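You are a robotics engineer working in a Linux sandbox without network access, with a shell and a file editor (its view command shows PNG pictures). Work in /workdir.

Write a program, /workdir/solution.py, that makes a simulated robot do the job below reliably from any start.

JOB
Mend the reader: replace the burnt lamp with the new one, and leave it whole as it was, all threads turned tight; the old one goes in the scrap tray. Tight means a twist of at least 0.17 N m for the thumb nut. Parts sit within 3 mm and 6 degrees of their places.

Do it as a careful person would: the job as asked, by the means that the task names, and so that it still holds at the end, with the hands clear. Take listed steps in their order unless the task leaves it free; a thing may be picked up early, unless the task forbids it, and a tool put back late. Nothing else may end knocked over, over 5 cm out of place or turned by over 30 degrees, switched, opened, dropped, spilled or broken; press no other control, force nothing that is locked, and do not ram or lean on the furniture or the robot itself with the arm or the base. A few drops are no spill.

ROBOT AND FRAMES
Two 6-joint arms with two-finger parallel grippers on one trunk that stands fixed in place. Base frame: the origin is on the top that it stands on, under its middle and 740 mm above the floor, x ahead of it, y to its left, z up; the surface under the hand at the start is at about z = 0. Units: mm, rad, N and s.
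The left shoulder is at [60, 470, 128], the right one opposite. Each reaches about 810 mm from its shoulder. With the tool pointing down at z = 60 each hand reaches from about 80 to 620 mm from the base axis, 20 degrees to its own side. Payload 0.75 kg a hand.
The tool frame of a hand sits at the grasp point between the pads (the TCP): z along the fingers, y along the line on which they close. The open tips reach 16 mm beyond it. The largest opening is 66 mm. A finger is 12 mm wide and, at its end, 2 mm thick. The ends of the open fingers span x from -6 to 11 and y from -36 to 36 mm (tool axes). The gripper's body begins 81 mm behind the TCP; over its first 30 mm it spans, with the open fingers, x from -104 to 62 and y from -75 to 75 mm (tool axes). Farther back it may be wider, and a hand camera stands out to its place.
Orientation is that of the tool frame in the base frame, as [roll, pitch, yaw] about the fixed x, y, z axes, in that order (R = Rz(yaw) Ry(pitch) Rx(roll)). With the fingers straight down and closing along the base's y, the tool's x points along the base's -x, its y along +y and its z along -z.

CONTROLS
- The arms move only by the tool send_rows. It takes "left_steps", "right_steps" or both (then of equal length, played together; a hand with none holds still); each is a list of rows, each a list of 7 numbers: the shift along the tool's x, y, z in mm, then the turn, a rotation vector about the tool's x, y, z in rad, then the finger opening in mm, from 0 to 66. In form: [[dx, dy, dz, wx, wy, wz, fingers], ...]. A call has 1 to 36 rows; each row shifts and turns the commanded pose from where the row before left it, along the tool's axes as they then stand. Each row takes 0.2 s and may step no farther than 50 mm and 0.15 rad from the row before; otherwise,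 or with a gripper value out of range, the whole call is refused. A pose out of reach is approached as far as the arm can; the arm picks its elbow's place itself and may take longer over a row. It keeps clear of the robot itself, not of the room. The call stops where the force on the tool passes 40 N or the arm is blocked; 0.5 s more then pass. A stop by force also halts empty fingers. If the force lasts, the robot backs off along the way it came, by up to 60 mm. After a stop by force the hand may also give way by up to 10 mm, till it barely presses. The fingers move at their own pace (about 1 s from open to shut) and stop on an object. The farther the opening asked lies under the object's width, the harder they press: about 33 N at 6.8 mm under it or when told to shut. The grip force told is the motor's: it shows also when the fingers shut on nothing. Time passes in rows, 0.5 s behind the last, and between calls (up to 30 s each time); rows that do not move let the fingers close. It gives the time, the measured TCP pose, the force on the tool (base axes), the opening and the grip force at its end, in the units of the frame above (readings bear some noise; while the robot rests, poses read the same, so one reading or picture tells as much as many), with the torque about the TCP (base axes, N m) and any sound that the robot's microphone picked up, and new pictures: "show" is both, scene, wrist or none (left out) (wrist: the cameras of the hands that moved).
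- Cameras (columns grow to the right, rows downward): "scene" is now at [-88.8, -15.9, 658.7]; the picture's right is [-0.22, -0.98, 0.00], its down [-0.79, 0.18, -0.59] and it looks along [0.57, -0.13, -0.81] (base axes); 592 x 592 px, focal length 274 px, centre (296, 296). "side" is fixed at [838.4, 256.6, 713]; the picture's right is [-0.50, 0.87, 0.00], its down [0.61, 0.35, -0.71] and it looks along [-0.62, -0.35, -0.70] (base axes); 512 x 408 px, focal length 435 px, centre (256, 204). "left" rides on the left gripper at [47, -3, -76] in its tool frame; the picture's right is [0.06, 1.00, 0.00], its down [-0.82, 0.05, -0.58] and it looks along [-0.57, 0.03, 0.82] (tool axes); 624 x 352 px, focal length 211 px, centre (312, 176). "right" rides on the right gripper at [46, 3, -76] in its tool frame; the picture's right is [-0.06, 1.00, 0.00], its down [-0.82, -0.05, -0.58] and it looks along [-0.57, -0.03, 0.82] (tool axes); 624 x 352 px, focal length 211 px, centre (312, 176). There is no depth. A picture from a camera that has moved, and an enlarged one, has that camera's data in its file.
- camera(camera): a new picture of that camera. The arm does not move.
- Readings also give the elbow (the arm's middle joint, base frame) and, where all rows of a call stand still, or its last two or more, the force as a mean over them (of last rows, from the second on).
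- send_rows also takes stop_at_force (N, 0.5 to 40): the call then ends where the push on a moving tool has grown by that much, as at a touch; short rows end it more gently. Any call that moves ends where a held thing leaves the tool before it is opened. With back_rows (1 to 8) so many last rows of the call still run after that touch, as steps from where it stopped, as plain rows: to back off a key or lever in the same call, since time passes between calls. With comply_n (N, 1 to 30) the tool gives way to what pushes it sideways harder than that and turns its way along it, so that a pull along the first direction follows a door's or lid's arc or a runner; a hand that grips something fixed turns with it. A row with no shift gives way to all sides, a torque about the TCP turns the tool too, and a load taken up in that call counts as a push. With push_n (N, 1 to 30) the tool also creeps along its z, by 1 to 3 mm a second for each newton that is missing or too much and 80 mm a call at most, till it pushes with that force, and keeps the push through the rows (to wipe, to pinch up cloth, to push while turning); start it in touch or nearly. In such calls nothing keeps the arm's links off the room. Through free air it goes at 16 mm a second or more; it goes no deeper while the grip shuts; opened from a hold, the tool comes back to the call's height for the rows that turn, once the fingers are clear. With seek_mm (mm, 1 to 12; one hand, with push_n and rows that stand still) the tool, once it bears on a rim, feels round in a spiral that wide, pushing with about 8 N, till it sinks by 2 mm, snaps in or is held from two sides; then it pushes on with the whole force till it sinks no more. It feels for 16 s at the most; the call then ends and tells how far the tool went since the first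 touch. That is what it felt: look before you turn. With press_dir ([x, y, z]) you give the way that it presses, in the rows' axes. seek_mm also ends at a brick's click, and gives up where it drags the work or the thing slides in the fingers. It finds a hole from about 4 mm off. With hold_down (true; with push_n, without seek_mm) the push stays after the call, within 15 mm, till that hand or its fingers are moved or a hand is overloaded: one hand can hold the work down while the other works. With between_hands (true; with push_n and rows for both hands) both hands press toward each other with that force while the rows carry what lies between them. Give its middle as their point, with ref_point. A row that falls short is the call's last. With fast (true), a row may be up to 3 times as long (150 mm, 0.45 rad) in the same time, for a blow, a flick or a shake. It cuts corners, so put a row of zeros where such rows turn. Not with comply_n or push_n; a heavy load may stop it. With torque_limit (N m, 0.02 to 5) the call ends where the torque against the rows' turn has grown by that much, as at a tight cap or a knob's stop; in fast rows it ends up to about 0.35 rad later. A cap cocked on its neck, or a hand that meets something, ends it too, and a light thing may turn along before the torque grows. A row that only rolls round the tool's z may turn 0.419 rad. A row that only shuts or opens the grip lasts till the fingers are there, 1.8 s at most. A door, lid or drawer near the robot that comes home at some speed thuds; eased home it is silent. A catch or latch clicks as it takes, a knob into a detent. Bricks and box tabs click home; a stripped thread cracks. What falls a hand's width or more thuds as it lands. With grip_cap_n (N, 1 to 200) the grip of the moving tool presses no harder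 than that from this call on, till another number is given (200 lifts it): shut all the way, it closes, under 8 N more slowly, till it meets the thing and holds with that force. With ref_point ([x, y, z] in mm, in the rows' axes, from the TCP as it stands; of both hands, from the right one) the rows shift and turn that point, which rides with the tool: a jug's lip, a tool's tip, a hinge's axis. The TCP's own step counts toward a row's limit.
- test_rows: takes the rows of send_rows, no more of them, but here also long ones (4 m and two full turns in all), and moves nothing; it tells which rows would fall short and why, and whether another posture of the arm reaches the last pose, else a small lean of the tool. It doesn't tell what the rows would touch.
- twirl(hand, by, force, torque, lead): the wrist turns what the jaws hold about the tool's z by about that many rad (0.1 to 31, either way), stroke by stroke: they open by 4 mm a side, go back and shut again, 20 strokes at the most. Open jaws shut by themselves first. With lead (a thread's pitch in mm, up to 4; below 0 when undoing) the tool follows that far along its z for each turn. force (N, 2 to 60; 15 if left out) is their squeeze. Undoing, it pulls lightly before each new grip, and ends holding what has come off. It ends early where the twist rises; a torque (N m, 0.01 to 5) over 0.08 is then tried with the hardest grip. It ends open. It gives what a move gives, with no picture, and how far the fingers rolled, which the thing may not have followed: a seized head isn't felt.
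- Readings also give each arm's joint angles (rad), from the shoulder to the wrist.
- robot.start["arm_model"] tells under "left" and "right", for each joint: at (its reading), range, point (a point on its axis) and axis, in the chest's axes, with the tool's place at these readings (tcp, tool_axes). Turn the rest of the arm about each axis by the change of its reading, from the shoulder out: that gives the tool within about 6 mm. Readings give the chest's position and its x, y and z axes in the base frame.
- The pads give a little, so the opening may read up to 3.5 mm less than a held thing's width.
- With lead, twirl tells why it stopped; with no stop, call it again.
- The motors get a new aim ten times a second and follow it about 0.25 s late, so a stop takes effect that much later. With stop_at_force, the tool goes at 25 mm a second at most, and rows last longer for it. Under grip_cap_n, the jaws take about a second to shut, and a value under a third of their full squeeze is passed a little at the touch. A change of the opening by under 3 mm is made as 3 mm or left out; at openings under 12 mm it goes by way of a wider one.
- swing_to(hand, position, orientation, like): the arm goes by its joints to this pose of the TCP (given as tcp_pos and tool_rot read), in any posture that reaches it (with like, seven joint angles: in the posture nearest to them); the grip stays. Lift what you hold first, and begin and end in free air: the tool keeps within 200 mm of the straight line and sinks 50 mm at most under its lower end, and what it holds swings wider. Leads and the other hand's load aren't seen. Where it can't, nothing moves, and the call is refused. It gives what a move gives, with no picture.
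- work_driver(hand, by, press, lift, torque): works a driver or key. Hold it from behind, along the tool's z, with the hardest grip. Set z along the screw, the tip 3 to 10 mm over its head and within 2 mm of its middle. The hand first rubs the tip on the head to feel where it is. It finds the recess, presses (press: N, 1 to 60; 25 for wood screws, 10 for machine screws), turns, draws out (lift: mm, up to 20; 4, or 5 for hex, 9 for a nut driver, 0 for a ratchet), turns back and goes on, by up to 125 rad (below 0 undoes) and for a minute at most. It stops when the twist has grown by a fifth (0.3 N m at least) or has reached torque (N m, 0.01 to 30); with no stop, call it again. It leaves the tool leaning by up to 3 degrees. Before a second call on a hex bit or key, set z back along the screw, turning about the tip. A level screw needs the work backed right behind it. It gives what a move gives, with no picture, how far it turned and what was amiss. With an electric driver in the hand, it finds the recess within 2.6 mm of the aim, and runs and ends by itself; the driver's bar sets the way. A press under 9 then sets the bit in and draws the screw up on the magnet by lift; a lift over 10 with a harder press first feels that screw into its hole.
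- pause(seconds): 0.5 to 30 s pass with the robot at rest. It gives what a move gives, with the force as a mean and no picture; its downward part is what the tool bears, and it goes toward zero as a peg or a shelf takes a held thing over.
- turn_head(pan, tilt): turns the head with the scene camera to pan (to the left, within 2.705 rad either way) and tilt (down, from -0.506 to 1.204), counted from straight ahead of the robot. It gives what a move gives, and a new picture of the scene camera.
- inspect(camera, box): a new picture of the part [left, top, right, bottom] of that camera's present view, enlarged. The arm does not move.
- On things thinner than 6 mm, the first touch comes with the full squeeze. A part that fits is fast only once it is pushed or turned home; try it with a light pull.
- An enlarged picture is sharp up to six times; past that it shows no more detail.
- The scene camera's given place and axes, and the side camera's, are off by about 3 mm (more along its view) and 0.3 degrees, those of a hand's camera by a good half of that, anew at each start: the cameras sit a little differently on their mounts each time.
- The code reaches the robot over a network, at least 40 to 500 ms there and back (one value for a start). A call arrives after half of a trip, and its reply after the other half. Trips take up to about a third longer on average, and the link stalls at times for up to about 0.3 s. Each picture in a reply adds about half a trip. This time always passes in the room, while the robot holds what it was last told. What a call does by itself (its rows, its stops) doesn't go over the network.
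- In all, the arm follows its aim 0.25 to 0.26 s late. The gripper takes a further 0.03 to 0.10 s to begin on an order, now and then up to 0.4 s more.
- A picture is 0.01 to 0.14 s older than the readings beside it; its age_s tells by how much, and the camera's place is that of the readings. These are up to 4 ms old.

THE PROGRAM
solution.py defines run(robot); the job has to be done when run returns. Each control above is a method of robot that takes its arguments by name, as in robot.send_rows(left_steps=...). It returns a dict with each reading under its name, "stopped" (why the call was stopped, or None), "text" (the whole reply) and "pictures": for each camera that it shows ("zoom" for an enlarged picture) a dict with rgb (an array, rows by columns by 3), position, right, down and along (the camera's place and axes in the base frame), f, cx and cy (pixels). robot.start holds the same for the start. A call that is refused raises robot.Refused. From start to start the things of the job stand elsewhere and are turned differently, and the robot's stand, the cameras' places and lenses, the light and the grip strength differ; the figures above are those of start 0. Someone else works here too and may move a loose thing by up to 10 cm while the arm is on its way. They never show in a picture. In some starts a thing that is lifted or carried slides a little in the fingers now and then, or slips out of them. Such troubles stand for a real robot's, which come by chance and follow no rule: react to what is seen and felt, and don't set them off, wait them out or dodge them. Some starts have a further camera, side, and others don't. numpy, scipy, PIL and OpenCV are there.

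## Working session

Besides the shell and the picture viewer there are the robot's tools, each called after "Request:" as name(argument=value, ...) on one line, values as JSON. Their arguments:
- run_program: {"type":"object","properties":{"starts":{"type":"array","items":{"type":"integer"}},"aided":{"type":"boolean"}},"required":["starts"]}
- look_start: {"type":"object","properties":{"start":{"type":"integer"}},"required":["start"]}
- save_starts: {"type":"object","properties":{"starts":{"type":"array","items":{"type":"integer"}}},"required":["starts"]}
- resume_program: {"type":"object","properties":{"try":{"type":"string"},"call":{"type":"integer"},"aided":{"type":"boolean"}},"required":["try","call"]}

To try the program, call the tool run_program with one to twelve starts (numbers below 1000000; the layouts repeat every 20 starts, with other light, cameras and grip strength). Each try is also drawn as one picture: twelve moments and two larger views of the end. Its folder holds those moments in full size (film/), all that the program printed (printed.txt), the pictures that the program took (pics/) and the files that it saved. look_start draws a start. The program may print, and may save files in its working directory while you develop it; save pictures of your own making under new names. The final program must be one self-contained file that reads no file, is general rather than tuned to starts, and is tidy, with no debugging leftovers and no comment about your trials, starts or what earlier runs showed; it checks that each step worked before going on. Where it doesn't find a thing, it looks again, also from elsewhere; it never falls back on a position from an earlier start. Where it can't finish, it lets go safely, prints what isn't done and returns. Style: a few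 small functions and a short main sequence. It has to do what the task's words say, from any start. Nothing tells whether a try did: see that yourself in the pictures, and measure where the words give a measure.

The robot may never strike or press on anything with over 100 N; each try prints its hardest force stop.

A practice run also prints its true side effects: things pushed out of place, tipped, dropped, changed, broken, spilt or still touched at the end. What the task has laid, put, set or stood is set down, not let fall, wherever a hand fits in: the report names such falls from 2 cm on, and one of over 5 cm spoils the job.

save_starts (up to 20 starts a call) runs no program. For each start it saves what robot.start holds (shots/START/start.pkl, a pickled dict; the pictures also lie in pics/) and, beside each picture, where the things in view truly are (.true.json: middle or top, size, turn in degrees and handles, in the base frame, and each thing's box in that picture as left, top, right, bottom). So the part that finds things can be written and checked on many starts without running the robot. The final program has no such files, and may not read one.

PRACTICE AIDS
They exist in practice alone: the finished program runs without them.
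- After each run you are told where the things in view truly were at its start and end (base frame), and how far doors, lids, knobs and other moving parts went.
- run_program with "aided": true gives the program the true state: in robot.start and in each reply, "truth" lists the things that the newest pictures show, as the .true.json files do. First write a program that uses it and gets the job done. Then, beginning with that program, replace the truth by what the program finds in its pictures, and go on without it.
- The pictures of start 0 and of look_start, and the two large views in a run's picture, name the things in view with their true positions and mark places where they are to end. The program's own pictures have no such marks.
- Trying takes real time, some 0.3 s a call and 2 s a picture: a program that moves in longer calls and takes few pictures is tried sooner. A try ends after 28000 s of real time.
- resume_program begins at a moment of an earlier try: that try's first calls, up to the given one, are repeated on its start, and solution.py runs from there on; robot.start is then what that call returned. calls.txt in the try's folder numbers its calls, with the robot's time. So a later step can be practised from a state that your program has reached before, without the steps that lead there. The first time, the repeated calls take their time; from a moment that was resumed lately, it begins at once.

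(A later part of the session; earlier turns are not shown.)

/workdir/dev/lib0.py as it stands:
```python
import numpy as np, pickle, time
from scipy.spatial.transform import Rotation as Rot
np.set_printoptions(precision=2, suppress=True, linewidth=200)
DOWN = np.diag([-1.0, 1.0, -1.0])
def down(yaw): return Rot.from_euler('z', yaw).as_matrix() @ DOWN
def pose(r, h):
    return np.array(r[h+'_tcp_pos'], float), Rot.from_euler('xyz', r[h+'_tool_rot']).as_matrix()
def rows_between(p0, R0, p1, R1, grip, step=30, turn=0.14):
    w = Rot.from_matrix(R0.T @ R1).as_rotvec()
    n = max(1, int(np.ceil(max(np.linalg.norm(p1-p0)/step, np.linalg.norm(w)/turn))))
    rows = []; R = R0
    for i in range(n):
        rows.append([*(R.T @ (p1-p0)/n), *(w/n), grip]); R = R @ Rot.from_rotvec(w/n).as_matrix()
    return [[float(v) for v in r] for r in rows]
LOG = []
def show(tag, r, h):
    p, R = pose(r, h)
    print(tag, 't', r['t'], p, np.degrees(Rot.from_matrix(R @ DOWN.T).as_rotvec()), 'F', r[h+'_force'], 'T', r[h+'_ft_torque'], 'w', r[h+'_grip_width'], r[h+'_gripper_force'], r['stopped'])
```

View /tmp/a.png

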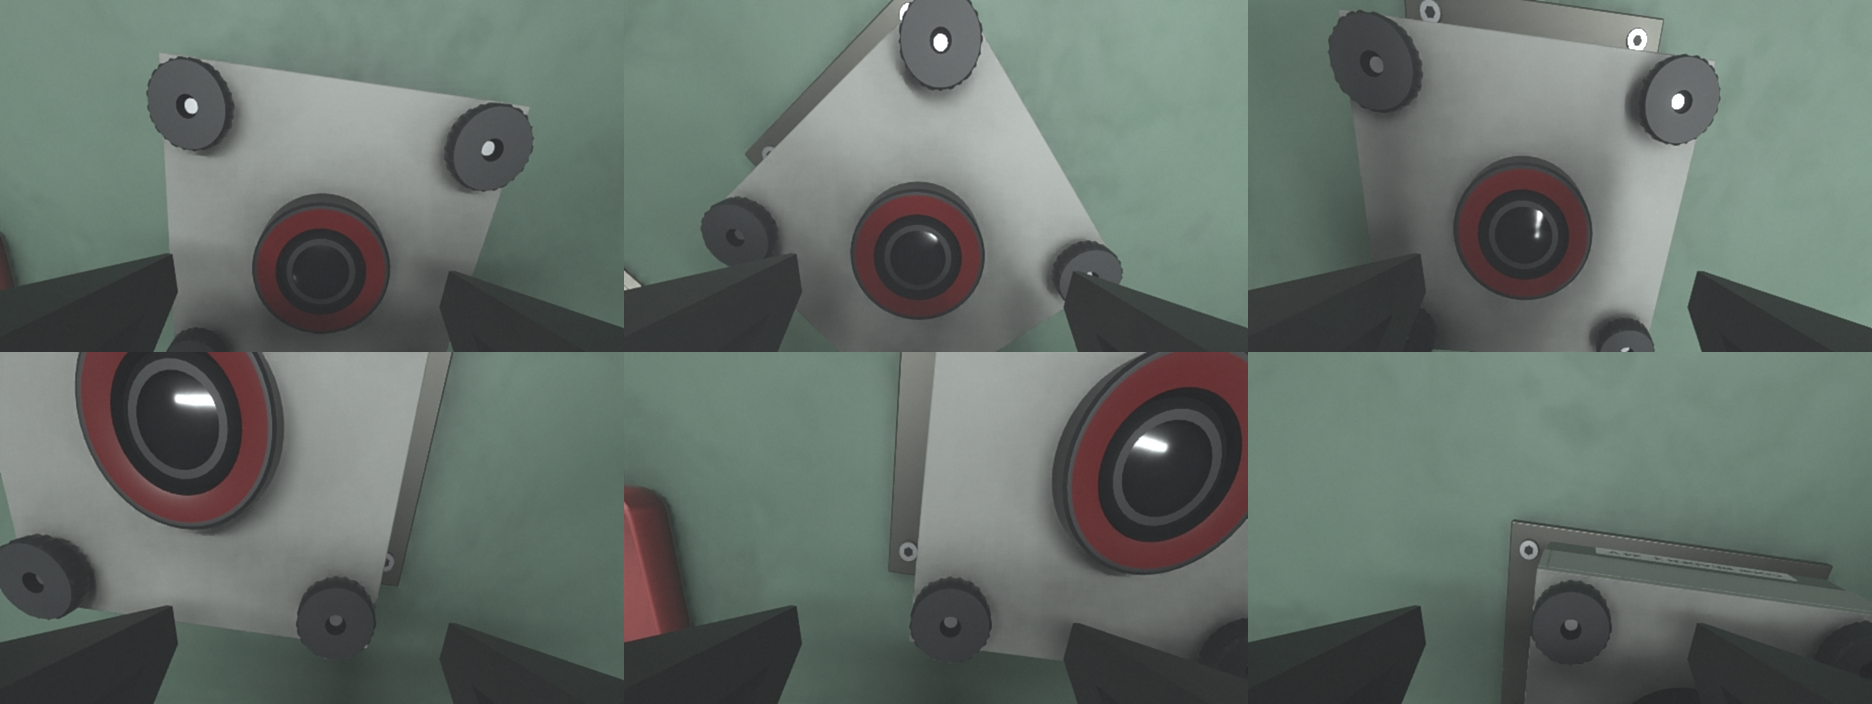

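View /tmp/b.png

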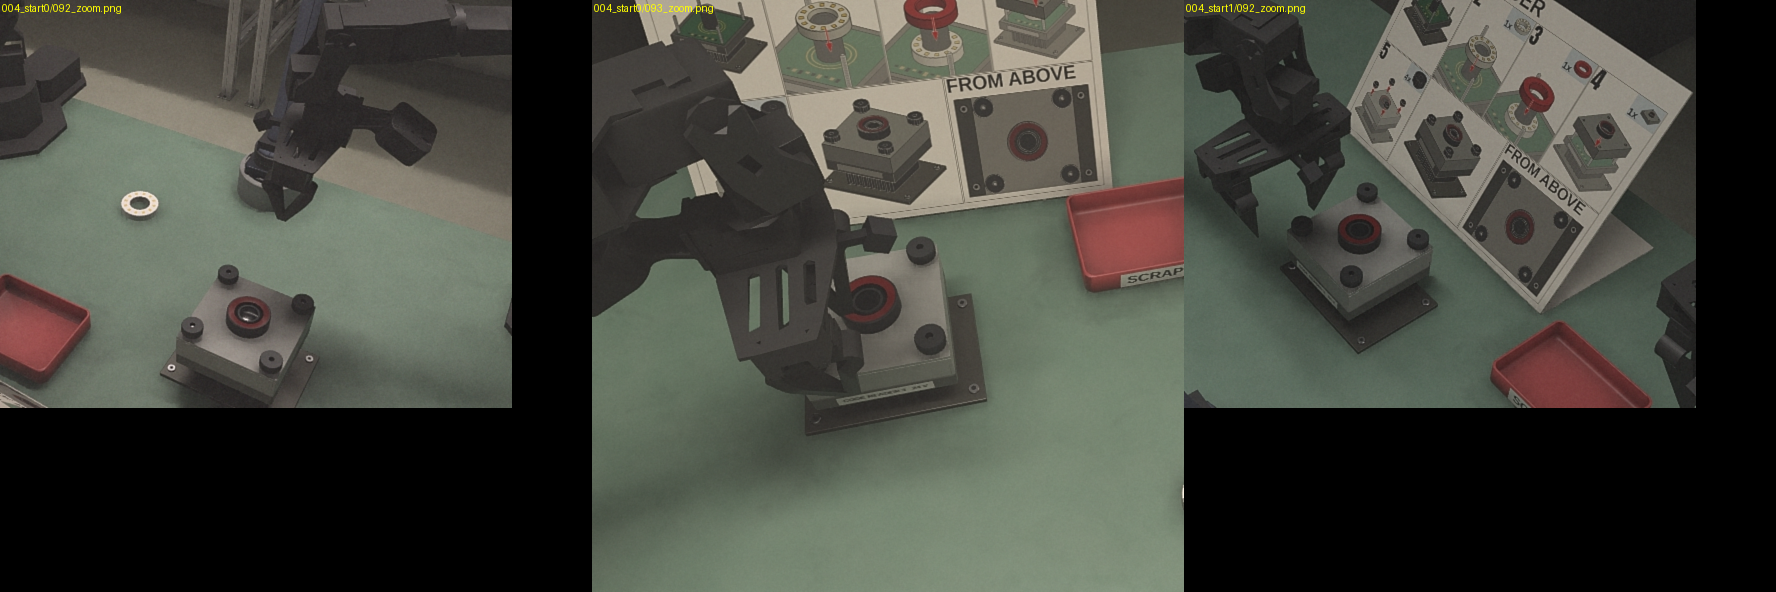

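```bash
cd /workdir; cat > dev/vis0.py <<'EOF'
import numpy as np, cv2, pickle
from scipy.spatial.transform import Rotation as Rot
from scipy import ndimage as ndi
from scipy.optimize import least_squares
np.set_printoptions(precision=2, suppress=True, linewidth=200)
def T4(R=np.eye(3),p=(0,0,0)):
    T=np.eye(4);T[:3,:3]=R;T[:3,3]=p;return T
def exp6(x): return T4(Rot.from_rotvec(x[3:]).as_matrix(), x[:3])
def log6(T): return np.r_[T[:3,3],Rot.from_matrix(T[:3,:3]).as_rotvec()]
def camT(pic):
    R=Rot.from_matrix(np.c_[pic['right'],pic['down'],pic['along']]).as_matrix()
    return T4(R,pic['position'])
def toolT(r,h): return T4(Rot.from_euler('xyz', r[h+'_tool_rot']).as_matrix(), r[h+'_tcp_pos'])
def ap(T,P): return P@T[:3,:3].T+T[:3,3]
def proj(pic,Pc): return pic['f']*Pc[...,:2]/Pc[...,2:]+[pic['cx']-.5,pic['cy']-.5]
def chans(pic):
    a=cv2.GaussianBlur(pic['rgb'].astype(np.float32),(0,0),0.7)
    s=a.sum(2)
    return np.stack([s/3, (a[...,0]-a[...,1]), a[...,1]-(a[...,0]+a[...,2])/2])
def circle(c,r,n):
    a=np.arange(n)*2*np.pi/n; u=np.c_[np.cos(a),np.sin(a),0*a]
    return c+r*u, u
def model(D):
    out=[]
    def add(P,N,ch,sg,name): out.append((P,N,np.full(len(P),ch),np.full(len(P),sg),np.full(len(P),name)))
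    add(*circle([0,0,D['zr']],D['ro'],48),1,-1,'ro')
    add(*circle([0,0,D['zr']],D['ri'],36),1,1,'ri')
    add(*circle([0,0,D['zb']],D['bo'],24),0,-1,'bo')
    add(*circle([0,0,D['zb']],D['bi'],24),0,1,'bi')
    for sx in (-1,1):
        for sy in (-1,1):
            add(*circle([47*sx,47*sy,D['zn']],D['rn'],32),0,1,'nut')
            add(*circle([47*sx,47*sy,D['zn']],D['rh'],12),0,1,'hole')
    t=np.linspace(-55,55,36)
    for u in ([1,0,0],[-1,0,0],[0,1,0],[0,-1,0]):
        u=np.array(u,float); v=np.cross([0,0,1],u)
        add(u*D['hc']+t[:,None]*v+[0,0,88],np.tile(u,(len(t),1)),2,1,'cov')
    return [np.concatenate(x) for x in zip(*out)]
def search(pic,C,T,M,rng):
    P,N,ch,sg,name=M
    uv=proj(pic,ap(T,P)); tang=proj(pic,ap(T,P+0.1*np.cross([0,0,1],N)))-uv
    n=np.c_[tang[:,1],-tang[:,0]]; n/=np.linalg.norm(n,axis=1)[:,None]
    n*=np.sign(((proj(pic,ap(T,P+0.1*N))-uv)*n).sum(1))[:,None]
    s=np.arange(-rng-1,rng+1.01,0.5)
    xy=uv[:,None]+s[None,:,None]*n[:,None]
    v=ndi.map_coordinates(C,[np.broadcast_to(ch[:,None],xy.shape[:2]),xy[...,1],xy[...,0]],order=1,mode='nearest')
    g=(v[:,2:]-v[:,:-2])*sg[:,None]
    k=np.argmax(g[:,1:-1],1)+1; i=np.arange(len(k))
    a,b,c=g[i,k-1],g[i,k],g[i,k+1]
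    off=s[k+1]+0.25*(a-c)/np.minimum(a-2*b+c,-1e-6)
    H,W=C.shape[1:]
    ok=(b>=a)&(b>=c)&(b>1.5)&(uv[:,0]>2)&(uv[:,0]<W-3)&(uv[:,1]>2)&(uv[:,1]<H-3)
    return uv+off[:,None]*n,n,ok
def fit(pic,T,M,rngs=(10,7,5,3,2,2)):
    C=chans(pic)
    for rng in rngs:
        q,n,ok=search(pic,C,T,M,rng)
        P=M[0][ok]
        f=lambda x:((proj(pic,ap(T@exp6(x*[1,1,1,.01,.01,.01]),P))-q[ok])*n[ok]).sum(1)
        x=least_squares(f,np.zeros(6),loss='cauchy',f_scale=rng/6).x
        res=f(x)
        T=T@exp6(x*[1,1,1,.01,.01,.01])
    return T,(q,n,ok,res)
def draw(pic,T,M,info=None,k=2):
    im=cv2.resize(pic['rgb'],None,fx=k,fy=k,interpolation=cv2.INTER_CUBIC)
    uv=proj(pic,ap(T,M[0]))
    good=np.zeros(len(uv),bool)
    if info: good[np.flatnonzero(info[2])[np.abs(info[3])<0.7]]=True
    for p,g in zip(uv,good): cv2.circle(im,tuple(int(v) for v in np.round(((p+.5)*k-.5)*16)),16,(0,255,0) if g else (255,255,0),-1,cv2.LINE_AA,4)
    return im
D0=dict(zr=104,ro=22.5,ri=16,zb=102,bo=12.5,bi=10.5,zn=103,rn=12,rh=3,hc=60)
EOF
cat > dev/a1.py <<'EOF'
from vis0 import *
from PIL import Image
out={}
for st,c in ((0,[330,100,0]),(1,[280,100,0]),(5,[280,50,0])):
    s,d=pickle.load(open(f'/workdir/runs/004_start{st}/data.pkl','rb'))
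    M=model(D0); ims=[]; corr=None; res=[]
    for i,r in enumerate(d):
        pic=r['pictures']['left']; Tc=camT(pic)
        if corr is None:
            C=chans(pic); lab,n=ndi.label(C[1]>20)
            T=np.linalg.inv(Tc)@T4(p=c)
            u0=proj(pic,ap(T,np.array([0,0,104.])))
            cs=np.array(ndi.center_of_mass(lab>0,lab,range(1,n+1)))[:,::-1]; u=cs[np.argmin(np.linalg.norm(cs-u0,axis=1))]
            a=ap(T,np.array([0,0,104.])); b=np.r_[(u+.5-[pic['cx'],pic['cy']])/pic['f'],1]
            T=T4(Rot.align_vectors([b],[a])[0].as_matrix())@T
        else:
            T=np.linalg.inv(Tc@corr)@T4(p=c)
        T,info=fit(pic,T,M,(8,6,4,3,2))
        T1=T
        T,info=fit(r['pictures']['zoom'],T,M,(4,3,2,2))
        Tt=T4(p=c)@np.linalg.inv(T)
        if i<20: corr=np.linalg.inv(Tc)@Tt
        tool=toolT(r,'left'); true=Tt@np.linalg.inv(Tc)@tool
        true1=T4(p=c)@np.linalg.inv(T1)@np.linalg.inv(Tc)@tool
        print(st,i,tool[:3,3],true[:3,3]-tool[:3,3],np.degrees(Rot.from_matrix(true[:3,:3]@tool[:3,:3].T).as_rotvec()),(np.abs(info[3])<.7).sum(),true1[:3,3]-true[:3,3])
        ims.append(draw(r['pictures']['zoom'],T,M,info,1)); res.append(T)
    out[st]=res
    if st==0: Image.fromarray(np.vstack([np.hstack([ims[i] for i in (1,11,12)]),np.hstack([ims[i] for i in (16,18,20)])])).save('/tmp/a.png')
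pickle.dump(out,open('/tmp/fit1.pkl','wb'))
EOF
cd dev; python3 a1.py | head -62
```

```text
0 0 [330.3 102.9 220.8] [-8.62 -1.07  5.41] [-3.55  2.71  2.87] 271 [ 0.3   0.08 -0.09]
0 1 [323.5  99.8 163.8] [-6.91 -1.49  5.58] [-3.66  3.67  3.63] 158 [-1.43 -0.42  0.12]
0 2 [319.1 100.6 169.5] [-7.74 -1.46  5.15] [-3.77  3.09  3.6 ] 151 [-0.5  -0.5   0.24]
0 3 [322.  102.4 170.2] [-7.61 -1.49  5.55] [-3.56  3.22  3.66] 160 [-0.6  -0.11  0.15]
0 4 [318.9  95.9 164.4] [-7.09 -1.2   5.46] [-3.67  3.44  3.54] 165 [-0.98 -0.48  0.12]
0 5 [318.9  96.7 166.2] [-7.13 -0.8   5.41] [-3.91  3.64  3.51] 168 [-1.17 -0.82  0.06]
0 6 [316.8  99.9 160.9] [-6.95 -1.14  5.47] [-3.86  3.62  3.5 ] 127 [-1.04 -0.85 -0.08]
0 7 [321.4 102.1 165.6] [-7.05 -1.68  5.38] [-3.66  3.49  3.58] 156 [-1.12 -0.3   0.21]
0 8 [320.2  99.3 166.7] [-7.64 -1.64  5.42] [-3.56  3.08  3.69] 155 [-0.49 -0.14  0.19]
0 9 [320.4  99.9 166.1] [-7.06 -1.57  5.3 ] [-3.62  3.4   3.59] 152 [-0.96 -0.31  0.23]
0 10 [320.8  99.8 166.6] [-7.29 -1.62  5.49] [-3.61  3.44  3.6 ] 148 [-0.96 -0.3   0.24]
0 11 [325.4  99.4 170.7] [-7.23 -3.42  5.65] [-3.27  2.87  3.48] 148 [-0.19  0.25  0.1 ]
0 12 [326.6  99.8 171. ] [-5.66 -3.98  5.67] [-3.35  2.89  3.63] 140 [-0.24 -0.1  -0.05]
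0 13 [329.1  99.5 170.8] [16.99 25.69  9.96] [-8.15 10.49  1.86] 13 [ 2.65 -0.76  3.2 ]
0 14 [329.9  98.9 170.7] [ 41.47  -9.87 -14.68] [ 4.25 28.18 -6.51] 19 [0.71 1.04 2.83]
0 15 [376.7 144.3 163.8] [ 15.86  31.99 -35.78] [-30.77  12.73  -4.78] 40 [ 0.58 -1.58 -1.57]
0 16 [377.5 144.1 143.4] [ -3.3   43.63 -13.55] [-24.42  -2.28  -7.19] 35 [ 5.44 -2.78 -6.55]
0 17 [377.9  52.  170.7] [12.78 52.89 -8.87] [-31.34  14.47  -2.  ] 36 [ 0.88 -1.03  0.51]
0 18 [378.8  50.9 139.1] [  4.04  40.56 -15.54] [-9.81  5.42 -0.01] 11 [-0.16 -0.09 -0.22]
0 19 [284.8  52.3 163.3] [  9.86  33.18 -43.73] [5.76 1.36 5.13] 28 [-4.38  1.91 13.76]
0 20 [284.9  52.3 139.8] [ 41.88  33.39 -93.63] [ 73.53 -17.63  31.96] 11 [-29.21  -1.75  52.63]
0 21 [282.5 144.8 167.9] [ 15.27  41.32 -61.65] [-14.62   6.72   2.28] 15 [-0.8  -2.85 15.4 ]
0 22 [282.9 144.7 146.4] [  6.91  30.03 -28.5 ] [ 20.37 -31.73   2.75] 6 [  5.05   1.37 -19.35]
0 23 [331.8 101.9 172. ] [  5.06  37.25 -48.2 ] [  2.43 -36.45  -4.38] 11 [1.71 1.68 3.64]
0 24 [330.2  97.5 165.3] [  9.    24.2  -47.29] [ 6.63 -5.42  6.65] 8 [0.07 0.32 0.84]
0 25 [327.3 100.  171.6] [  0.14  29.84 -44.16] [10.14 -2.13 -0.44] 6 [-4.04  0.16  5.82]
0 26 [332.5  99.4 164.9] [ 16.39  31.08 -64.56] [-33.91   0.04   3.8 ] 6 [-1.12 -0.45 18.62]
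0 27 [232.4  97.5 166.9] [  61.62  122.52 -140.64] [-43.38   4.88 -19.78] 0 [-45.97 -89.2  102.24]
0 28 [229.8 196.  170.4] [ 15.79  47.16 -26.37] [ 2.96 10.76  1.  ] 0 [0. 0. 0.]
0 29 [231.5   3.  170.9] [ 10.87  21.83 -24.65] [6.01 9.38 7.37] 0 [0. 0. 0.]
0 30 [328.6 216.8 167.8] [ 90.03 -36.44 -98.64] [  9.53   3.69 -41.44] 0 [0. 0. 0.]
1 0 [278.7 100.  223. ] [-2.93 -3.16 -1.24] [-1.07 -0.55 -1.15] 260 [ 0.94 -0.14  0.01]
1 1 [271.2 101.  166.4] [-2.21 -3.14 -1.18] [-1.11 -0.24 -1.07] 146 [-0.26  0.11  0.1 ]
1 2 [269.2 102.5 170.4] [-1.66 -2.95 -1.28] [-1.18  0.07 -1.03] 151 [-0.72 -0.01  0.16]
1 3 [272.2 105.3 170.5] [-2.39 -2.88 -1.03] [-1.25 -0.4  -1.03] 165 [-0.07 -0.28  0.1 ]
1 4 [270.7  98.6 166. ] [-1.22 -2.63 -1.33] [-1.41  0.43 -1.04] 147 [-1.18 -0.54  0.26]
1 5 [271.1  98.6 172.1] [-2.44 -2.95 -1.05] [-1.16 -0.38 -1.03] 165 [-0.11 -0.19  0.04]
1 6 [269.8 103.1 161.8] [-2.35 -2.97 -1.13] [-1.03 -0.39 -1.01] 148 [-0.06  0.01 -0.08]
1 7 [270.8 102.8 169.1] [-2.61 -3.27 -1.08] [-1.13 -0.41 -1.04] 157 [-0.06 -0.15 -0.06]
1 8 [269.   98.1 167.4] [-1.7  -2.7  -1.25] [-1.35  0.16 -1.09] 143 [-0.73 -0.44  0.16]
1 9 [268.9  98.1 167.2] [-1.74 -2.69 -1.56] [-1.41 -0.09 -1.03] 151 [-0.49 -0.34  0.26]
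1 10 [269.6  98.7 166.8] [-2.31 -3.32 -0.98] [-1.06 -0.47 -1.04] 158 [ 0.15  0.25 -0.04]
1 11 [277.9 101.8 170.5] [-3.17 -2.23 -1.18] [-0.92 -0.38 -1.09] 145 [-0.02  0.27 -0.09]
1 12 [278.6 100.7 170.6] [-4.23 -1.96 -1.07] [-1.   -0.16 -1.03] 164 [-0.05  0.21 -0.21]
1 13 [279.  100.  170.5] [5.21 5.3  1.51] [-1.46  4.07 -0.94] 49 [-1.66 -1.05 -0.15]
1 14 [278.8  99.9 170.5] [-0.83  8.33  1.28] [-6.23  0.66  0.6 ] 60 [ 0.15  0.35 -0.03]
1 15 [327.  144.3 166.3] [-3.03 -3.17 -1.37] [-1.12 -1.63 -0.83] 112 [0.53 0.14 0.35]
1 16 [326.9 144.5 144.1] [-2.24 -3.94 -0.59] [ 0.17 -1.18 -0.69] 81 [ 0.06  0.97 -0.49]
1 17 [327.1  54.  171.5] [-3.93 -1.7  -0.9 ] [-1.82 -1.38 -1.52] 126 [ 0.81 -0.98 -0.5 ]
1 18 [327.8  53.  143.9] [-3.47 -1.96 -0.76] [-2.11 -1.3  -1.67] 76 [ 0.49 -0.81 -0.49]
1 19 [236.7  52.7 164.1] [-5.01 -2.83 -0.9 ] [-1.43 -1.77 -1.14] 63 [2.36 0.11 0.01]
1 20 [236.2  53.9 140.9] [-4.05 -2.35 -0.21] [-2.46 -1.49 -1.38] 30 [ 1.5  -0.57 -0.54]
1 21 [232.7 144.5 168. ] [-1.4  -4.05  0.14] [-0.49  0.53 -0.75] 81 [-0.4   0.44 -0.63]
1 22 [234.  144.3 145.1] [-4.14 -3.27 -0.02] [-0.59 -1.97 -0.79] 50 [ 2.16 -0.28 -0.67]
1 23 [280.7 101.4 171.8] [-2.61 -2.93 -1.62] [-0.99 -0.28 -1.07] 184 [ 0.    0.31 -0.04]
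1 24 [279.4  98.5 166.3] [-2.01 -3.18 -0.41] [-1.12 -0.61 -0.96] 171 [-0.02 -0.09 -0.04]
1 25 [278.3 100.8 170.9] [-1.46 -2.87 -1.8 ] [-1.27  0.14 -0.95] 156 [-0.64  0.02  0.27]
1 26 [281.7  98.6 165.5] [-2.68 -3.3  -0.41] [-0.86 -0.41 -1.1 ] 175 [ 0.22  0.11 -0.17]
1 27 [184.5  98.6 167.8] [ 0.01 -2.43 -1.08] [-1.71  1.88 -1.22] 33 [-2.94 -0.66  0.29]
1 28 [178.5 199.8 169.1] [-8.3   3.86 -6.39] [-5.84 -3.64 -1.25] 9 [ 6.06 -7.62  5.91]
1 29 [181.9   1.  169.3] [  15.59    8.04 -142.92] [-25.43  51.64  -1.51] 0 [-19.2  -10.98 144.66]
1 30 [282.9 218.5 168.4] [ 1.9   0.42 -5.59] [-4.27  1.1  -1.83] 39 [-2.24 -3.74  4.76]
```

View /tmp/a.png

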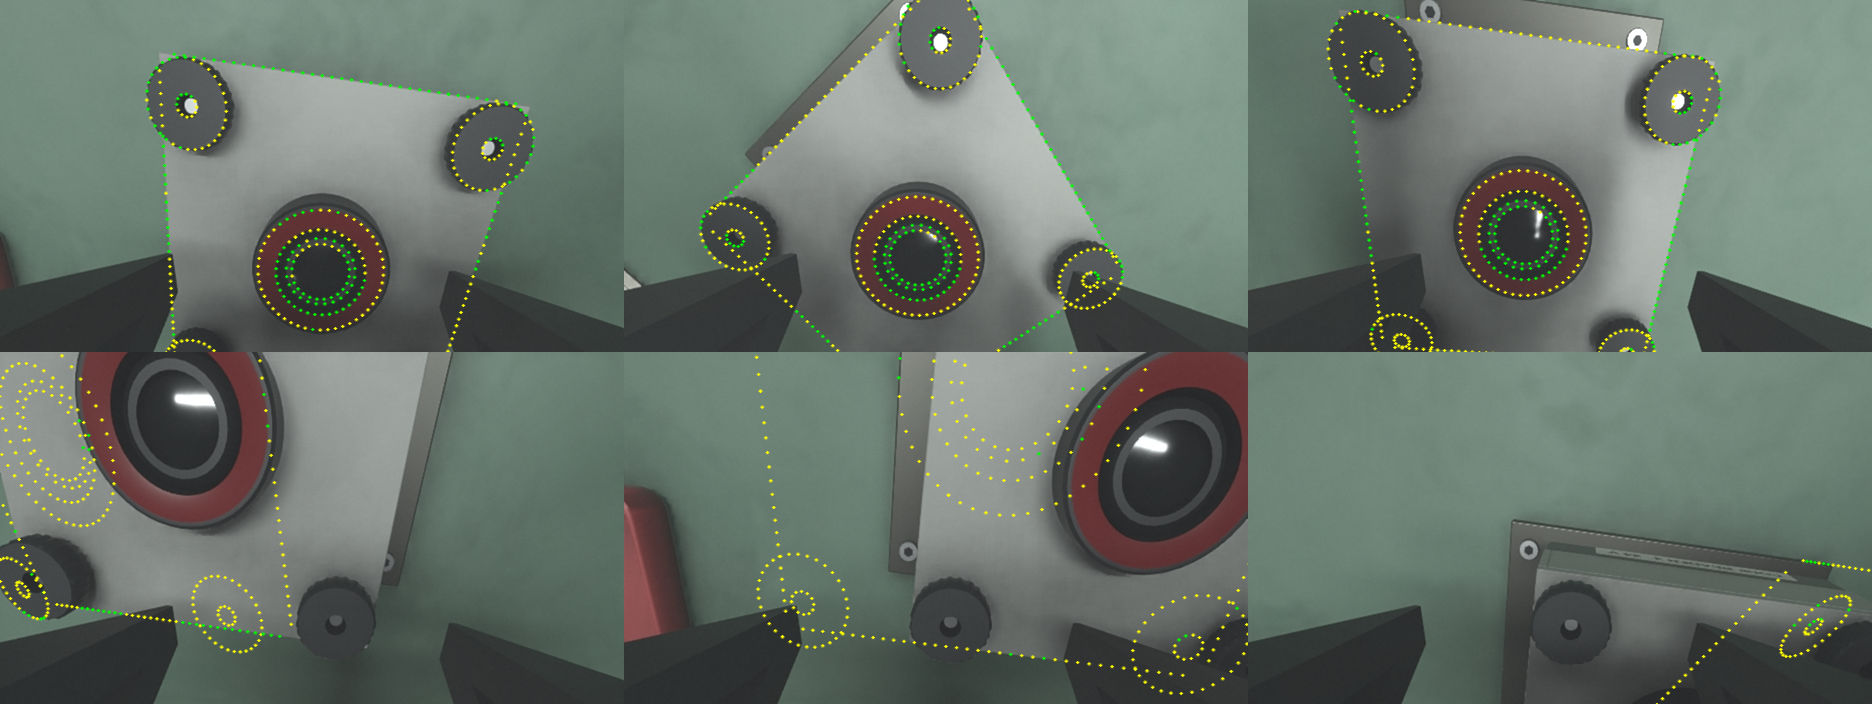

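```bash
cd /workdir/dev; cat > a2.py <<'EOF'
from vis0 import *
from PIL import Image
D=dict(D0)
views=[]
for st,c in ((0,[330,100,0]),(1,[280,100,0]),(5,[280,50,0])):
    s,d=pickle.load(open(f'/workdir/runs/004_start{st}/data.pkl','rb'))
    M=model(D0); corr=None
    for i,r in enumerate(d[:27]):
        pic=r['pictures']['left']; Tc=camT(pic); tool=toolT(r,'left'); X=np.linalg.inv(tool)@Tc
        if corr is None:
            C=chans(pic); lab,n=ndi.label(C[1]>20)
            T=np.linalg.inv(Tc)@T4(p=c)
            u0=proj(pic,ap(T,np.array([0,0,104.])))
            cs=np.array(ndi.center_of_mass(lab>0,lab,range(1,n+1)))[:,::-1]; u=cs[np.argmin(np.linalg.norm(cs-u0,axis=1))]
            a=ap(T,np.array([0,0,104.])); b=np.r_[(u+.5-[pic['cx'],pic['cy']])/pic['f'],1]
            T=T4(Rot.align_vectors([b],[a])[0].as_matrix())@T
        else:
            T=np.linalg.inv(T4(corr[1]@tool[:3,:3],tool[:3,3]+corr[0])@X)@T4(p=c)
        T,info=fit(pic,T,M,(8,6,4,3,2))
        T,info=fit(r['pictures']['zoom'],T,M,(4,3,2,2))
        true=T4(p=c)@np.linalg.inv(T)@np.linalg.inv(X)
        if i<1: corr=(true[:3,3]-tool[:3,3],true[:3,:3]@tool[:3,:3].T)
        views.append([st,i,c,r,T,X,tool])
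keys=['zr','ro','ri','zb','bo','bi','zn','rn','rh']
for it in range(5):
    M=model(D); Hs=np.zeros((len(keys),)*2); gs=np.zeros(len(keys))
    for v in views:
        pic=v[3]['pictures']['zoom']
        v[4],(q,n,ok,res)=fit(pic,v[4],M,(3,3))
        f=lambda T,M:((proj(pic,ap(T,M[0][ok]))-q[ok])*n[ok]).sum(1)
        r0=f(v[4],M); w=1/np.sqrt(1+(r0/0.5)**2)
        Jp=np.array([(f(v[4]@exp6(e*1e-4),M)-r0)/1e-4 for e in np.eye(6)]).T*w[:,None]
        Jd=np.array([(f(v[4],model({**D,k:D[k]+1e-3}))-r0)/1e-3 for k in keys]).T*w[:,None]
        Jd-=Jp@np.linalg.lstsq(Jp,Jd,rcond=None)[0]
        Hs+=Jd.T@Jd; gs+=Jd.T@(r0*w)
    for k,dv in zip(keys,np.linalg.solve(Hs,-gs)): D[k]+=dv*1.3
    print({k:round(float(v),2) for k,v in D.items()})
M=model(D); out=[]
for st,i,c,r,T,X,tool in views:
    T,info=fit(r['pictures']['zoom'],T,M,(2,2))
    T1,_=fit(r['pictures']['left'],T,M,(2,2))
    true=T4(p=c)@np.linalg.inv(T)@np.linalg.inv(X); true1=T4(p=c)@np.linalg.inv(T1)@np.linalg.inv(X)
    if st<5: print(st,i,tool[:3,3],true[:3,3]-tool[:3,3],np.degrees(Rot.from_matrix(true[:3,:3]@tool[:3,:3].T).as_rotvec()),(np.abs(info[3])<.7).sum(),true1[:3,3]-true[:3,3])
    out.append((st,i,true,tool,{k:v for k,v in r.items() if k!='pictures'}))
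pickle.dump(out,open('/tmp/fit2.pkl','wb'))
EOF
python3 a2.py
```

```text
{'zr': 103.8, 'ro': 23.04, 'ri': 16.3, 'zb': 102.47, 'bo': 12.49, 'bi': 10.37, 'zn': 102.99, 'rn': 12.1, 'rh': 3.22, 'hc': 60.0}
{'zr': 103.92, 'ro': 23.02, 'ri': 16.32, 'zb': 102.41, 'bo': 12.5, 'bi': 10.39, 'zn': 102.93, 'rn': 12.14, 'rh': 3.25, 'hc': 60.0}
{'zr': 103.99, 'ro': 23.01, 'ri': 16.32, 'zb': 102.4, 'bo': 12.5, 'bi': 10.39, 'zn': 102.86, 'rn': 12.18, 'rh': 3.26, 'hc': 60.0}
{'zr': 104.03, 'ro': 23.01, 'ri': 16.33, 'zb': 102.4, 'bo': 12.5, 'bi': 10.39, 'zn': 102.8, 'rn': 12.21, 'rh': 3.27, 'hc': 60.0}
{'zr': 104.05, 'ro': 23.01, 'ri': 16.33, 'zb': 102.41, 'bo': 12.5, 'bi': 10.39, 'zn': 102.74, 'rn': 12.23, 'rh': 3.28, 'hc': 60.0}
0 0 [330.3 102.9 220.8] [-8.35 -1.22  5.73] [-3.49  2.83  2.89] 338 [-0.61  0.23 -0.19]
0 1 [323.5  99.8 163.8] [-8.01 -1.86  5.99] [-3.46  2.9   3.66] 240 [-0.18 -0.16  0.02]
0 2 [319.1 100.6 169.5] [-8.3  -1.97  5.67] [-3.44  2.72  3.64] 232 [ 0.01 -0.03  0.  ]
0 3 [322.  102.4 170.2] [-8.03 -1.77  5.87] [-3.41  2.94  3.65] 239 [-0.14  0.1   0.15]
0 4 [318.9  95.9 164.4] [-7.9  -1.65  5.77] [-3.4   2.87  3.62] 238 [-0.1  -0.13  0.1 ]
0 5 [318.9  96.7 166.2] [-8.4  -1.65  5.76] [-3.4   2.76  3.63] 237 [ 0.08 -0.02  0.05]
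0 6 [316.8  99.9 160.9] [-8.23 -2.01  5.86] [-3.33  2.69  3.74] 193 [ 0.1  -0.03 -0.16]
0 7 [321.4 102.1 165.6] [-7.93 -2.06  5.77] [-3.45  2.88  3.64] 227 [-0.12  0.05  0.11]
0 8 [320.2  99.3 166.7] [-8.01 -1.84  5.76] [-3.43  2.83  3.68] 231 [-0.12 -0.05  0.14]
0 9 [320.4  99.9 166.1] [-7.82 -1.86  5.67] [-3.45  2.89  3.63] 227 [-0.16 -0.08  0.15]
0 10 [320.8  99.8 166.6] [-8.15 -1.96  5.86] [-3.42  2.87  3.66] 232 [-0.07  0.05  0.12]
0 11 [325.4  99.4 170.7] [-7.26 -3.29  5.96] [-3.4   2.85  3.59] 234 [-0.46 -0.04 -0.02]
0 12 [326.6  99.8 171. ] [-5.75 -3.9   5.81] [-3.38  2.86  3.62] 221 [-0.22 -0.2   0.14]
0 13 [329.1  99.5 170.8] [-7.2  -0.15  5.55] [-3.36  2.98  3.6 ] 242 [-0.16  0.09  0.04]
0 14 [329.9  98.9 170.7] [-5.26  0.52  5.53] [-3.36  3.11  3.6 ] 258 [-0.05  0.05  0.12]
0 15 [376.7 144.3 163.8] [-6.88 -2.09  5.79] [-3.83  2.4   3.73] 193 [ 0.2  -0.14  0.11]
0 16 [377.5 144.1 143.4] [-6.81 -1.93  5.26] [-3.89  2.41  4.05] 149 [ 0.15 -0.15  0.14]
0 17 [377.9  52.  170.7] [-7.34 -0.33  5.52] [-3.4   2.73  2.8 ] 184 [0.14 0.22 0.27]
0 18 [378.8  50.9 139.1] [-6.1  -0.25  5.35] [-3.76  3.66  3.43] 115 [-0.47 -0.15  0.31]
0 19 [284.8  52.3 163.3] [-7.02 -3.82  1.92] [-0.91  2.66  4.7 ] 48 [-1.03  2.54  4.49]
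0 20 [284.9  52.3 139.8] [ 2.03 -2.81  1.7 ] [-0.72 13.58  6.04] 25 [-0.68 -0.03  0.69]
0 21 [282.5 144.8 167.9] [-8.97 -2.28  5.83] [-3.45  2.79  3.89] 98 [ 0.41 -0.56  0.62]
0 22 [282.9 144.7 146.4] [-6.51  0.22  0.76] [-6.44  1.85  2.29] 50 [-1.68 -3.14  5.51]
0 23 [331.8 101.9 172. ] [-8.43 -1.76  4.06] [-3.32  2.77  3.33] 254 [-0.26  0.    0.11]
0 24 [330.2  97.5 165.3] [-6.56 -1.68  7.44] [-3.55  3.14  3.81] 249 [-0.21 -0.04  0.13]
0 25 [327.3 100.  171.6] [-6.92 -1.94  7.18] [-3.28  2.71  3.46] 238 [-0.33  0.01  0.04]
0 26 [332.5  99.4 164.9] [-8.72 -1.25  4.12] [-3.61  2.97  3.7 ] 246 [-0.03 -0.03  0.07]
1 0 [278.7 100.  223. ] [-2.44 -3.08 -0.98] [-1.11 -0.34 -1.12] 341 [-0.09 -0.25  0.01]
1 1 [271.2 101.  166.4] [-2.25 -3.1  -0.95] [-1.13 -0.27 -1.05] 222 [-0.09 -0.07  0.13]
1 2 [269.2 102.5 170.4] [-2.22 -3.15 -0.91] [-1.03 -0.32 -1.01] 233 [-0.06  0.1   0.1 ]
1 3 [272.2 105.3 170.5] [-2.26 -3.14 -0.75] [-1.07 -0.31 -1.05] 237 [-0.05  0.    0.08]
1 4 [270.7  98.6 166. ] [-2.21 -3.12 -0.84] [-1.07 -0.3  -1.03] 230 [-0.05 -0.11  0.07]
1 5 [271.1  98.6 172.1] [-2.25 -3.11 -0.9 ] [-1.07 -0.25 -1.03] 237 [-0.07 -0.1   0.22]
1 6 [269.8 103.1 161.8] [-2.21 -2.97 -0.92] [-1.03 -0.28 -1.01] 219 [-0.08  0.06  0.  ]
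1 7 [270.8 102.8 169.1] [-2.44 -3.32 -0.86] [-1.09 -0.29 -1.03] 232 [-0.05 -0.1   0.03]
1 8 [269.   98.1 167.4] [-2.36 -3.1  -0.92] [-1.08 -0.33 -1.03] 228 [ 0.05 -0.08  0.12]
1 9 [268.9  98.1 167.2] [-2.16 -3.11 -1.05] [-1.06 -0.38 -1.01] 231 [0.06 0.02 0.07]
1 10 [269.6  98.7 166.8] [-2.08 -3.3  -0.78] [-1.08 -0.31 -1.02] 230 [0.02 0.04 0.01]
1 11 [277.9 101.8 170.5] [-2.98 -1.96 -0.99] [-1.12 -0.28 -0.99] 219 [-0.18 -0.04 -0.06]
1 12 [278.6 100.7 170.6] [-4.38 -1.64 -1.04] [-1.19 -0.23 -0.99] 237 [-0.13 -0.06  0.07]
1 13 [279.  100.  170.5] [-2.34 -4.82 -0.8 ] [-0.97 -0.25 -0.99] 231 [-0.04  0.04  0.16]
1 14 [278.8  99.9 170.5] [-3.33 -5.46 -0.8 ] [-1.01 -0.29 -1.02] 255 [-0.15  0.08  0.11]
1 15 [327.  144.3 166.3] [-1.62 -2.8  -0.7 ] [-1.09 -0.53 -0.96] 154 [ 0.18 -0.17  0.04]
1 16 [326.9 144.5 144.1] [-1.32 -3.2  -0.67] [-0.46 -0.27 -0.94] 112 [ 0.14  0.27 -0.27]
1 17 [327.1  54.  171.5] [-2.33 -2.96 -1.09] [-0.97 -0.38 -1.14] 164 [0.24 0.23 0.14]
1 18 [327.8  53.  143.9] [-2.07 -2.69 -0.94] [-1.13 -0.42 -0.88] 102 [-0.11 -0.14 -0.04]
1 19 [236.7  52.7 164.1] [-3.6  -3.12 -1.3 ] [-1.26 -0.74 -1.07] 76 [ 1.07 -0.12  0.28]
1 20 [236.2  53.9 140.9] [-3.55 -2.41 -1.07] [-2.3  -1.15 -1.32] 33 [ 1.09 -0.81  0.28]
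1 21 [232.7 144.5 168. ] [-2.49 -3.07 -0.76] [-1.15 -0.44 -0.97] 107 [ 0.57 -0.15  0.22]
1 22 [234.  144.3 145.1] [-2.69 -3.5  -0.75] [-0.58 -0.64 -0.79] 55 [0.59 0.26 0.1 ]
1 23 [280.7 101.4 171.8] [-2.39 -2.85 -1.46] [-1.05 -0.14 -1.11] 261 [-0.06  0.11  0.07]
1 24 [279.4  98.5 166.3] [-1.82 -3.29 -0.3 ] [-1.06 -0.5  -0.96] 241 [-0.04  0.    0.11]
1 25 [278.3 100.8 170.9] [-1.96 -2.92 -1.38] [-1.24 -0.22 -0.9 ] 234 [-0.28 -0.02  0.09]
1 26 [281.7  98.6 165.5] [-2.31 -3.25 -0.47] [-0.89 -0.28 -1.1 ] 239 [0.07 0.04 0.04]
```

```bash
cd /workdir/dev; cat > a3.py <<'EOF'
from vis0 import *
out=pickle.load(open('/tmp/fit2.pkl','rb'))
J=[0,1,3,4,5,6]
def fk(m,q):
    T=np.eye(4); ax=[];pt=[]
    for j,a in zip(J,q):
        w=np.array(m['axis'][j]);w/=np.linalg.norm(w);p=np.array(m['point'][j])+[0,0,128]
        ax.append(T[:3,:3]@w);pt.append(ap(T,p))
        R=Rot.from_rotvec(w*(a-m['at'][j])).as_matrix()
        T=T@T4(R,p-R@p)
    return T@T4(Rot.from_matrix(np.array(m['tool_axes']).T).as_matrix(),np.array(m['tcp'])+[0,0,128]),np.array(ax),np.array(pt)
for st in (0,1,5):
    s,d=pickle.load(open(f'/workdir/runs/004_start{st}/data.pkl','rb')); m=s['arm_model']['left']
    V=[o for o in out if o[0]==st and o[1] not in (16,18,19,20,21,22)]
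    print('fk err',np.abs([fk(m,np.array(o[4]['left_joint angles'])[J])[0][:3,3]-o[3][:3,3] for o in V]).max(0))
    def f(x,pr=True):
        res=[]
        for _,i,true,tool,r in V:
            q=np.array(r['left_joint angles'])[J]
            T0,ax,pt=fk(m,q)
            lever=np.cross(pt[4]+0.4*(T0[:3,3]-pt[4])-pt,[0,0,-1]); tau=(lever*ax).sum(1)/500
            T=fk(m,q+x[:6]/100+np.r_[0,x[12:14],0,0,0]*tau/100)[0]
            pred=T@np.linalg.inv(T0)@tool@exp6(x[6:12]*[1,1,1,.01,.01,.01])
            res.append(np.r_[(true[:3,3]-pred[:3,3])/0.2,Rot.from_matrix(true[:3,:3]@pred[:3,:3].T).as_rotvec()/0.002])
        if not pr: return np.array(res)*[.2,.2,.2,.115,.115,.115]
        return np.r_[np.ravel(res),x/[3,3,3,3,3,3,2,2,2,.3,.3,.3,2,2]]
    x=least_squares(f,np.zeros(14),loss='soft_l1').x
    print(st,x); r=f(x,False); print(r.std(0), np.abs(r).max(0))
    # command minus reading, in joints
    for o in out:
        if o[0]!=st or st==1: continue
        r=o[4]; q=np.array(r['left_joint angles'])[J]; T0,ax,pt=fk(m,q)
        Jm=np.r_[np.cross(ax,T0[:3,3]-pt).T,ax.T]
        e=np.r_[r['cmd'][0]-o[3][:3,3],Rot.from_matrix(r['cmd'][1]@o[3][:3,:3].T).as_rotvec()]
        W=np.r_[np.array(r['left_mean force'])/1000,r['left_ft_torque']]
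        if o[1]<22: print('   ',1000*np.linalg.solve(Jm,e), Jm.T@W)
EOF
python3 a3.py
```

```text
fk err [0.7  0.46 0.64]
0 [-2.04 -4.41  2.72  7.52 -1.26  3.66  2.35  0.24 -0.28  0.24 -0.06 -0.03  2.5  -1.85]
[0.4  0.39 0.15 0.04 0.09 0.04] [1.26 1.42 0.44 0.1  0.19 0.06]
    [ 3.28  3.19 -2.23  2.35 -7.44  5.13] [-0.1   0.89  2.73 -0.02  1.85 -0.12]
    [  4.57 -19.47   8.93   3.32  -2.61   5.91] [-0.17 -0.06 -2.64 -0.13 -2.03 -0.05]
    [-2.5   2.2  -5.01  3.7   1.   -3.39] [0.29 0.63 2.57 0.15 1.68 0.11]
    [ 5.04  1.67 -1.87  3.74 -1.55  8.34] [-0.16  0.71  2.56 -0.13  1.61 -0.08]
    [ -8.4  -21.36  13.84   2.94  -5.7   -7.02] [ 0.3  -0.14 -2.66  0.2  -1.99  0.1 ]
    [ -7.18 -15.06  10.22   2.42  -3.94  -3.76] [ 0.25 -0.4  -2.51  0.13 -1.74  0.13]
    [ -6.78 -14.08  -9.39   1.84  -0.29  -3.24] [ 0.15  1.54  0.85  0.09 -0.18  0.08]
    [ 4.26 -6.45 -5.03  2.18 -0.04  8.69] [-0.04  1.04  1.83 -0.09  0.85 -0.1 ]
    [ -1.24 -10.24   4.49   1.64  -3.59  -1.95] [ 0.27 -0.48 -2.24  0.14 -1.5   0.11]
    [ -0.62 -10.28   2.5    2.77  -3.2   -2.42] [0.07 0.77 0.42 0.05 0.   0.08]
    [-0.28 -9.19  2.53  3.36 -1.51  4.04] [-0.11  0.86  0.75 -0.13  0.19 -0.12]
    [-9.72  6.83 -8.09  1.72 -0.64  4.57] [ 0.42  0.77  2.75  0.17  1.82 -0.1 ]
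    [-7.31  5.43 -4.96  2.28 -2.53  8.96] [ 0.34  0.48  2.22  0.09  1.6  -0.12]
    [-3.91  1.71  0.04  3.85 -0.31 -4.57] [ 0.11 -0.48 -0.43  0.09 -0.05  0.06]
    [-3.16  1.72 -0.32  3.63  4.87 -5.82] [ 0.19 -0.73 -1.39  0.04 -0.67  0.1 ]
    [ -3.88 -18.28   7.09  -1.68  -2.67   9.91] [ 0.25  0.28 -1.68  0.09 -1.55 -0.07]
    [-3.16 -2.85 15.81 -1.14 -7.61  7.6 ] [ 0.03 -0.95 -1.22 -0.01 -0.41 -0.12]
    [ -0.02 -12.91  25.18   0.62 -16.33   4.65] [-0.14  1.03  2.8  -0.01  2.34 -0.09]
    [  0.07 -17.76  28.22   0.61 -14.52   3.68] [-0.21 -1.1  -1.82 -0.08 -1.13 -0.14]
    [  0.94 -20.78  10.58   4.06  -7.63   6.41] [-0.06 -0.27 -2.84 -0.03 -2.22 -0.11]
    [ 0.97 -8.58 12.99  4.47 -8.37  6.02] [-0.09 -0.61 -1.72 -0.04 -1.01 -0.12]
    [ -5.8  -11.54   8.28   3.2   -4.98  -4.71] [ 0.22 -0.06 -2.33  0.13 -1.62  0.12]
fk err [0.43 0.58 0.53]
1 [ 0.99 -2.06  1.81  0.5  -1.96 -0.85 -1.77  0.51  1.96 -0.02  0.01  0.01  1.28 -1.32]
[0.16 0.33 0.09 0.06 0.06 0.03] [0.41 1.13 0.18 0.15 0.14 0.08]
fk err [0.61 0.53 0.99]
5 [-2.37  2.82 -2.2   0.99  5.4  -0.05 -1.67  0.29 -2.09 -0.13  0.05 -0.   -1.4   0.79]
[0.21 0.57 0.11 0.07 0.07 0.03] [0.44 2.11 0.27 0.19 0.17 0.08]
    [ 2.87  5.45 -7.01  2.68 -3.37  6.84] [-0.11  1.05  3.11 -0.08  2.31 -0.11]
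    [  3.04 -16.53   5.64   2.23  -2.13   8.55] [-0.2  -0.47 -3.12 -0.12 -2.3  -0.07]
    [ -0.69   9.56 -12.58   1.6    2.03  -2.36] [0.21 0.76 2.96 0.12 2.   0.12]
    [  4.69   9.88 -13.07   2.52   2.69   8.17] [-0.38  0.96  2.98 -0.2   1.92 -0.08]
    [ -3.84 -18.04   6.73   2.83  -1.31  -4.37] [ 0.24 -0.52 -3.18  0.14 -2.35  0.05]
    [ -3.67 -16.02  10.55   2.88  -4.92  -4.38] [ 0.15 -0.58 -2.92  0.11 -2.08  0.05]
    [ -2.92 -13.79  -9.61   2.8    1.84  -3.63] [0.12 1.75 1.26 0.06 0.06 0.05]
    [  0.93   4.   -10.26   2.54   1.28   7.4 ] [-0.1   1.04  2.69 -0.09  1.61 -0.1 ]
    [ -3.36 -18.77   9.88   1.91  -4.19  -7.02] [ 0.22 -0.31 -2.93  0.09 -2.22  0.08]
    [ -3.55 -13.66  -0.55   4.58   4.67 -10.41] [ 0.16 -0.29 -2.81  0.1  -2.13  0.1 ]
    [ -3.28 -12.01  -0.88   6.17   0.76   4.97] [ 0.24  0.44 -0.74  0.04 -0.81 -0.11]
    [-4.01  5.58 -7.13  2.67  0.06  5.3 ] [ 0.22  0.72  2.27 -0.02  1.56 -0.1 ]
    [-4.27  2.82 -3.13  3.22 -0.26  2.04] [ 0.11  0.21  1.18  0.05  0.81 -0.11]
    [-3.91  1.85 -0.94  4.38 -2.28 -9.44] [0.1  0.48 1.72 0.07 1.19 0.1 ]
    [ -3.61   2.6   -1.46   5.44   0.45 -12.17] [-0.01 -0.03  0.68 -0.01  0.52  0.09]
    [ -4.36 -15.01   4.42   1.05   0.69   8.18] [ 0.33 -0.21 -2.51  0.12 -2.   -0.11]
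    [-3.79 -4.14 12.14  0.68 -5.54  5.7 ] [ 0.14 -0.84 -1.86  0.03 -0.99 -0.1 ]
    [ 2.18 -2.38  3.99  2.89 -6.43  8.34] [-0.12  1.53  3.18  0.01  2.79 -0.12]
    [  2.25 -27.09  13.84   2.92  -5.46   8.08] [-0.05 -1.1  -3.76  0.02 -3.39 -0.14]
    [  0.38 -23.48  13.89   5.6   -4.98   8.11] [-0.11 -0.65 -3.41 -0.03 -2.78 -0.1 ]
    [ -0.23 -17.23   7.03   6.72  -1.81   4.82] [-0.08 -0.48 -2.97 -0.07 -2.3  -0.09]
    [ -7.78 -13.41   6.87   6.16  -2.33  -9.1 ] [ 0.21 -0.32 -2.67  0.1  -1.8   0.08]
```

```bash
cd /workdir/dev; cat > kin0.py <<'EOF'
J=[0,1,3,4,5,6]
def T4(R=np.eye(3),p=(0,0,0)):
    T=np.eye(4);T[:3,:3]=R;T[:3,3]=p;return T
def ap(T,P): return P@T[:3,:3].T+T[:3,3]
def toolT(r,h): return T4(Rot.from_euler('xyz', r[h+'_tool_rot']).as_matrix(), r[h+'_tcp_pos'])
def fk(m,q):
    T=np.eye(4); ax=[];pt=[]
    for j,a in zip(J,q):
        w=np.array(m['axis'][j]);w/=np.linalg.norm(w);p=np.array(m['point'][j])+[0,0,128]
        ax.append(T[:3,:3]@w);pt.append(ap(T,p))
        R=Rot.from_rotvec(w*(a-m['at'][j])).as_matrix()
        T=T@T4(R,p-R@p)
    T=T@T4(Rot.from_matrix(np.array(m['tool_axes']).T).as_matrix(),np.array(m['tcp'])+[0,0,128])
    ax=np.array(ax)
    return T,np.r_[np.cross(ax,T[:3,3]-np.array(pt)).T,ax.T]
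def diff(A,B): return np.r_[A[:3,3]-B[:3,3],Rot.from_matrix(A[:3,:3]@B[:3,:3].T).as_rotvec()]
def joints(m,r,h):
    q=np.array(r[h+'_joint angles'])[J]; T,Jm=fk(m,q); w=np.r_[[1/.06]*3,[1/4e-4]*3]
    return q+np.linalg.lstsq(np.r_[Jm*w[:,None],np.eye(6)/4e-4],np.r_[diff(toolT(r,h),T)*w,np.zeros(6)],rcond=None)[0]
def ik(m,T,q):
    for i in range(20):
        A,Jm=fk(m,q); q=q+np.clip(np.linalg.solve(Jm,diff(T,A)),-.3,.3)
    return q
def row(A,B,g):
    D=np.linalg.inv(A)@B
    return [float(v) for v in (*D[:3,3],*Rot.from_matrix(D[:3,:3]).as_rotvec(),g)]
EOF
cat > e3.py <<'EOF'
def run(robot):
    h='left'; m=robot.start['arm_model'][h]
    r = robot.send_rows(right_steps=[[10,-30,-5,0,0,0,66]]*7)
    P=T4(DOWN,[280,130,160])
    r=robot.send_rows(left_steps=rows_between(*pose(robot.start,h),P[:3,3],DOWN,66))
    q0=ik(m,P,joints(m,r,h)); qc=[q0]; log=[]
    def to(q,tag,n=4):
        r=robot.send_rows(left_steps=[row(fk(m,qc[0])[0],fk(m,q)[0],66)]+[[0,0,0,0,0,0,66]]*n); qc[0]=q
        log.append((tag,q-q0,joints(m,r,h)-q0,r['left_mean force'],r['left_ft_torque']))
    d=np.array([1,1,-1,1,1,1.])
    for k in range(2):
        for a in (.03,0,-.03,0): to(q0+a*d,'big')
    for a in list(range(3,31,3))+list(range(27,-31,-3))+list(range(-27,1,3)): to(q0+a*d/1000,'stair')
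    for a in (.03,.02,.005,.006,.007,.008,.009,.010,.011,.012): to(q0+a*d,'fine')
    r=robot.swing_to(hand=h,position=[280,130,200],orientation=[np.pi,0,np.pi]); 
    r=robot.swing_to(hand=h,position=[280,130,160],orientation=[np.pi,0,np.pi]); qc[0]=q0
    print(r['text'][:300])
    for k in range(2):
        for a in (0,.03,0,-.03,0): to(q0+a*d,'swing')
    print(robot.test_rows(left_steps=[[0,-400,0,0,0,0,66]]))
    pickle.dump(log,open('data.pkl','wb'))
EOF
cat lib0.py kin0.py e3.py > ../solution.py
```

```text
(no output)
```

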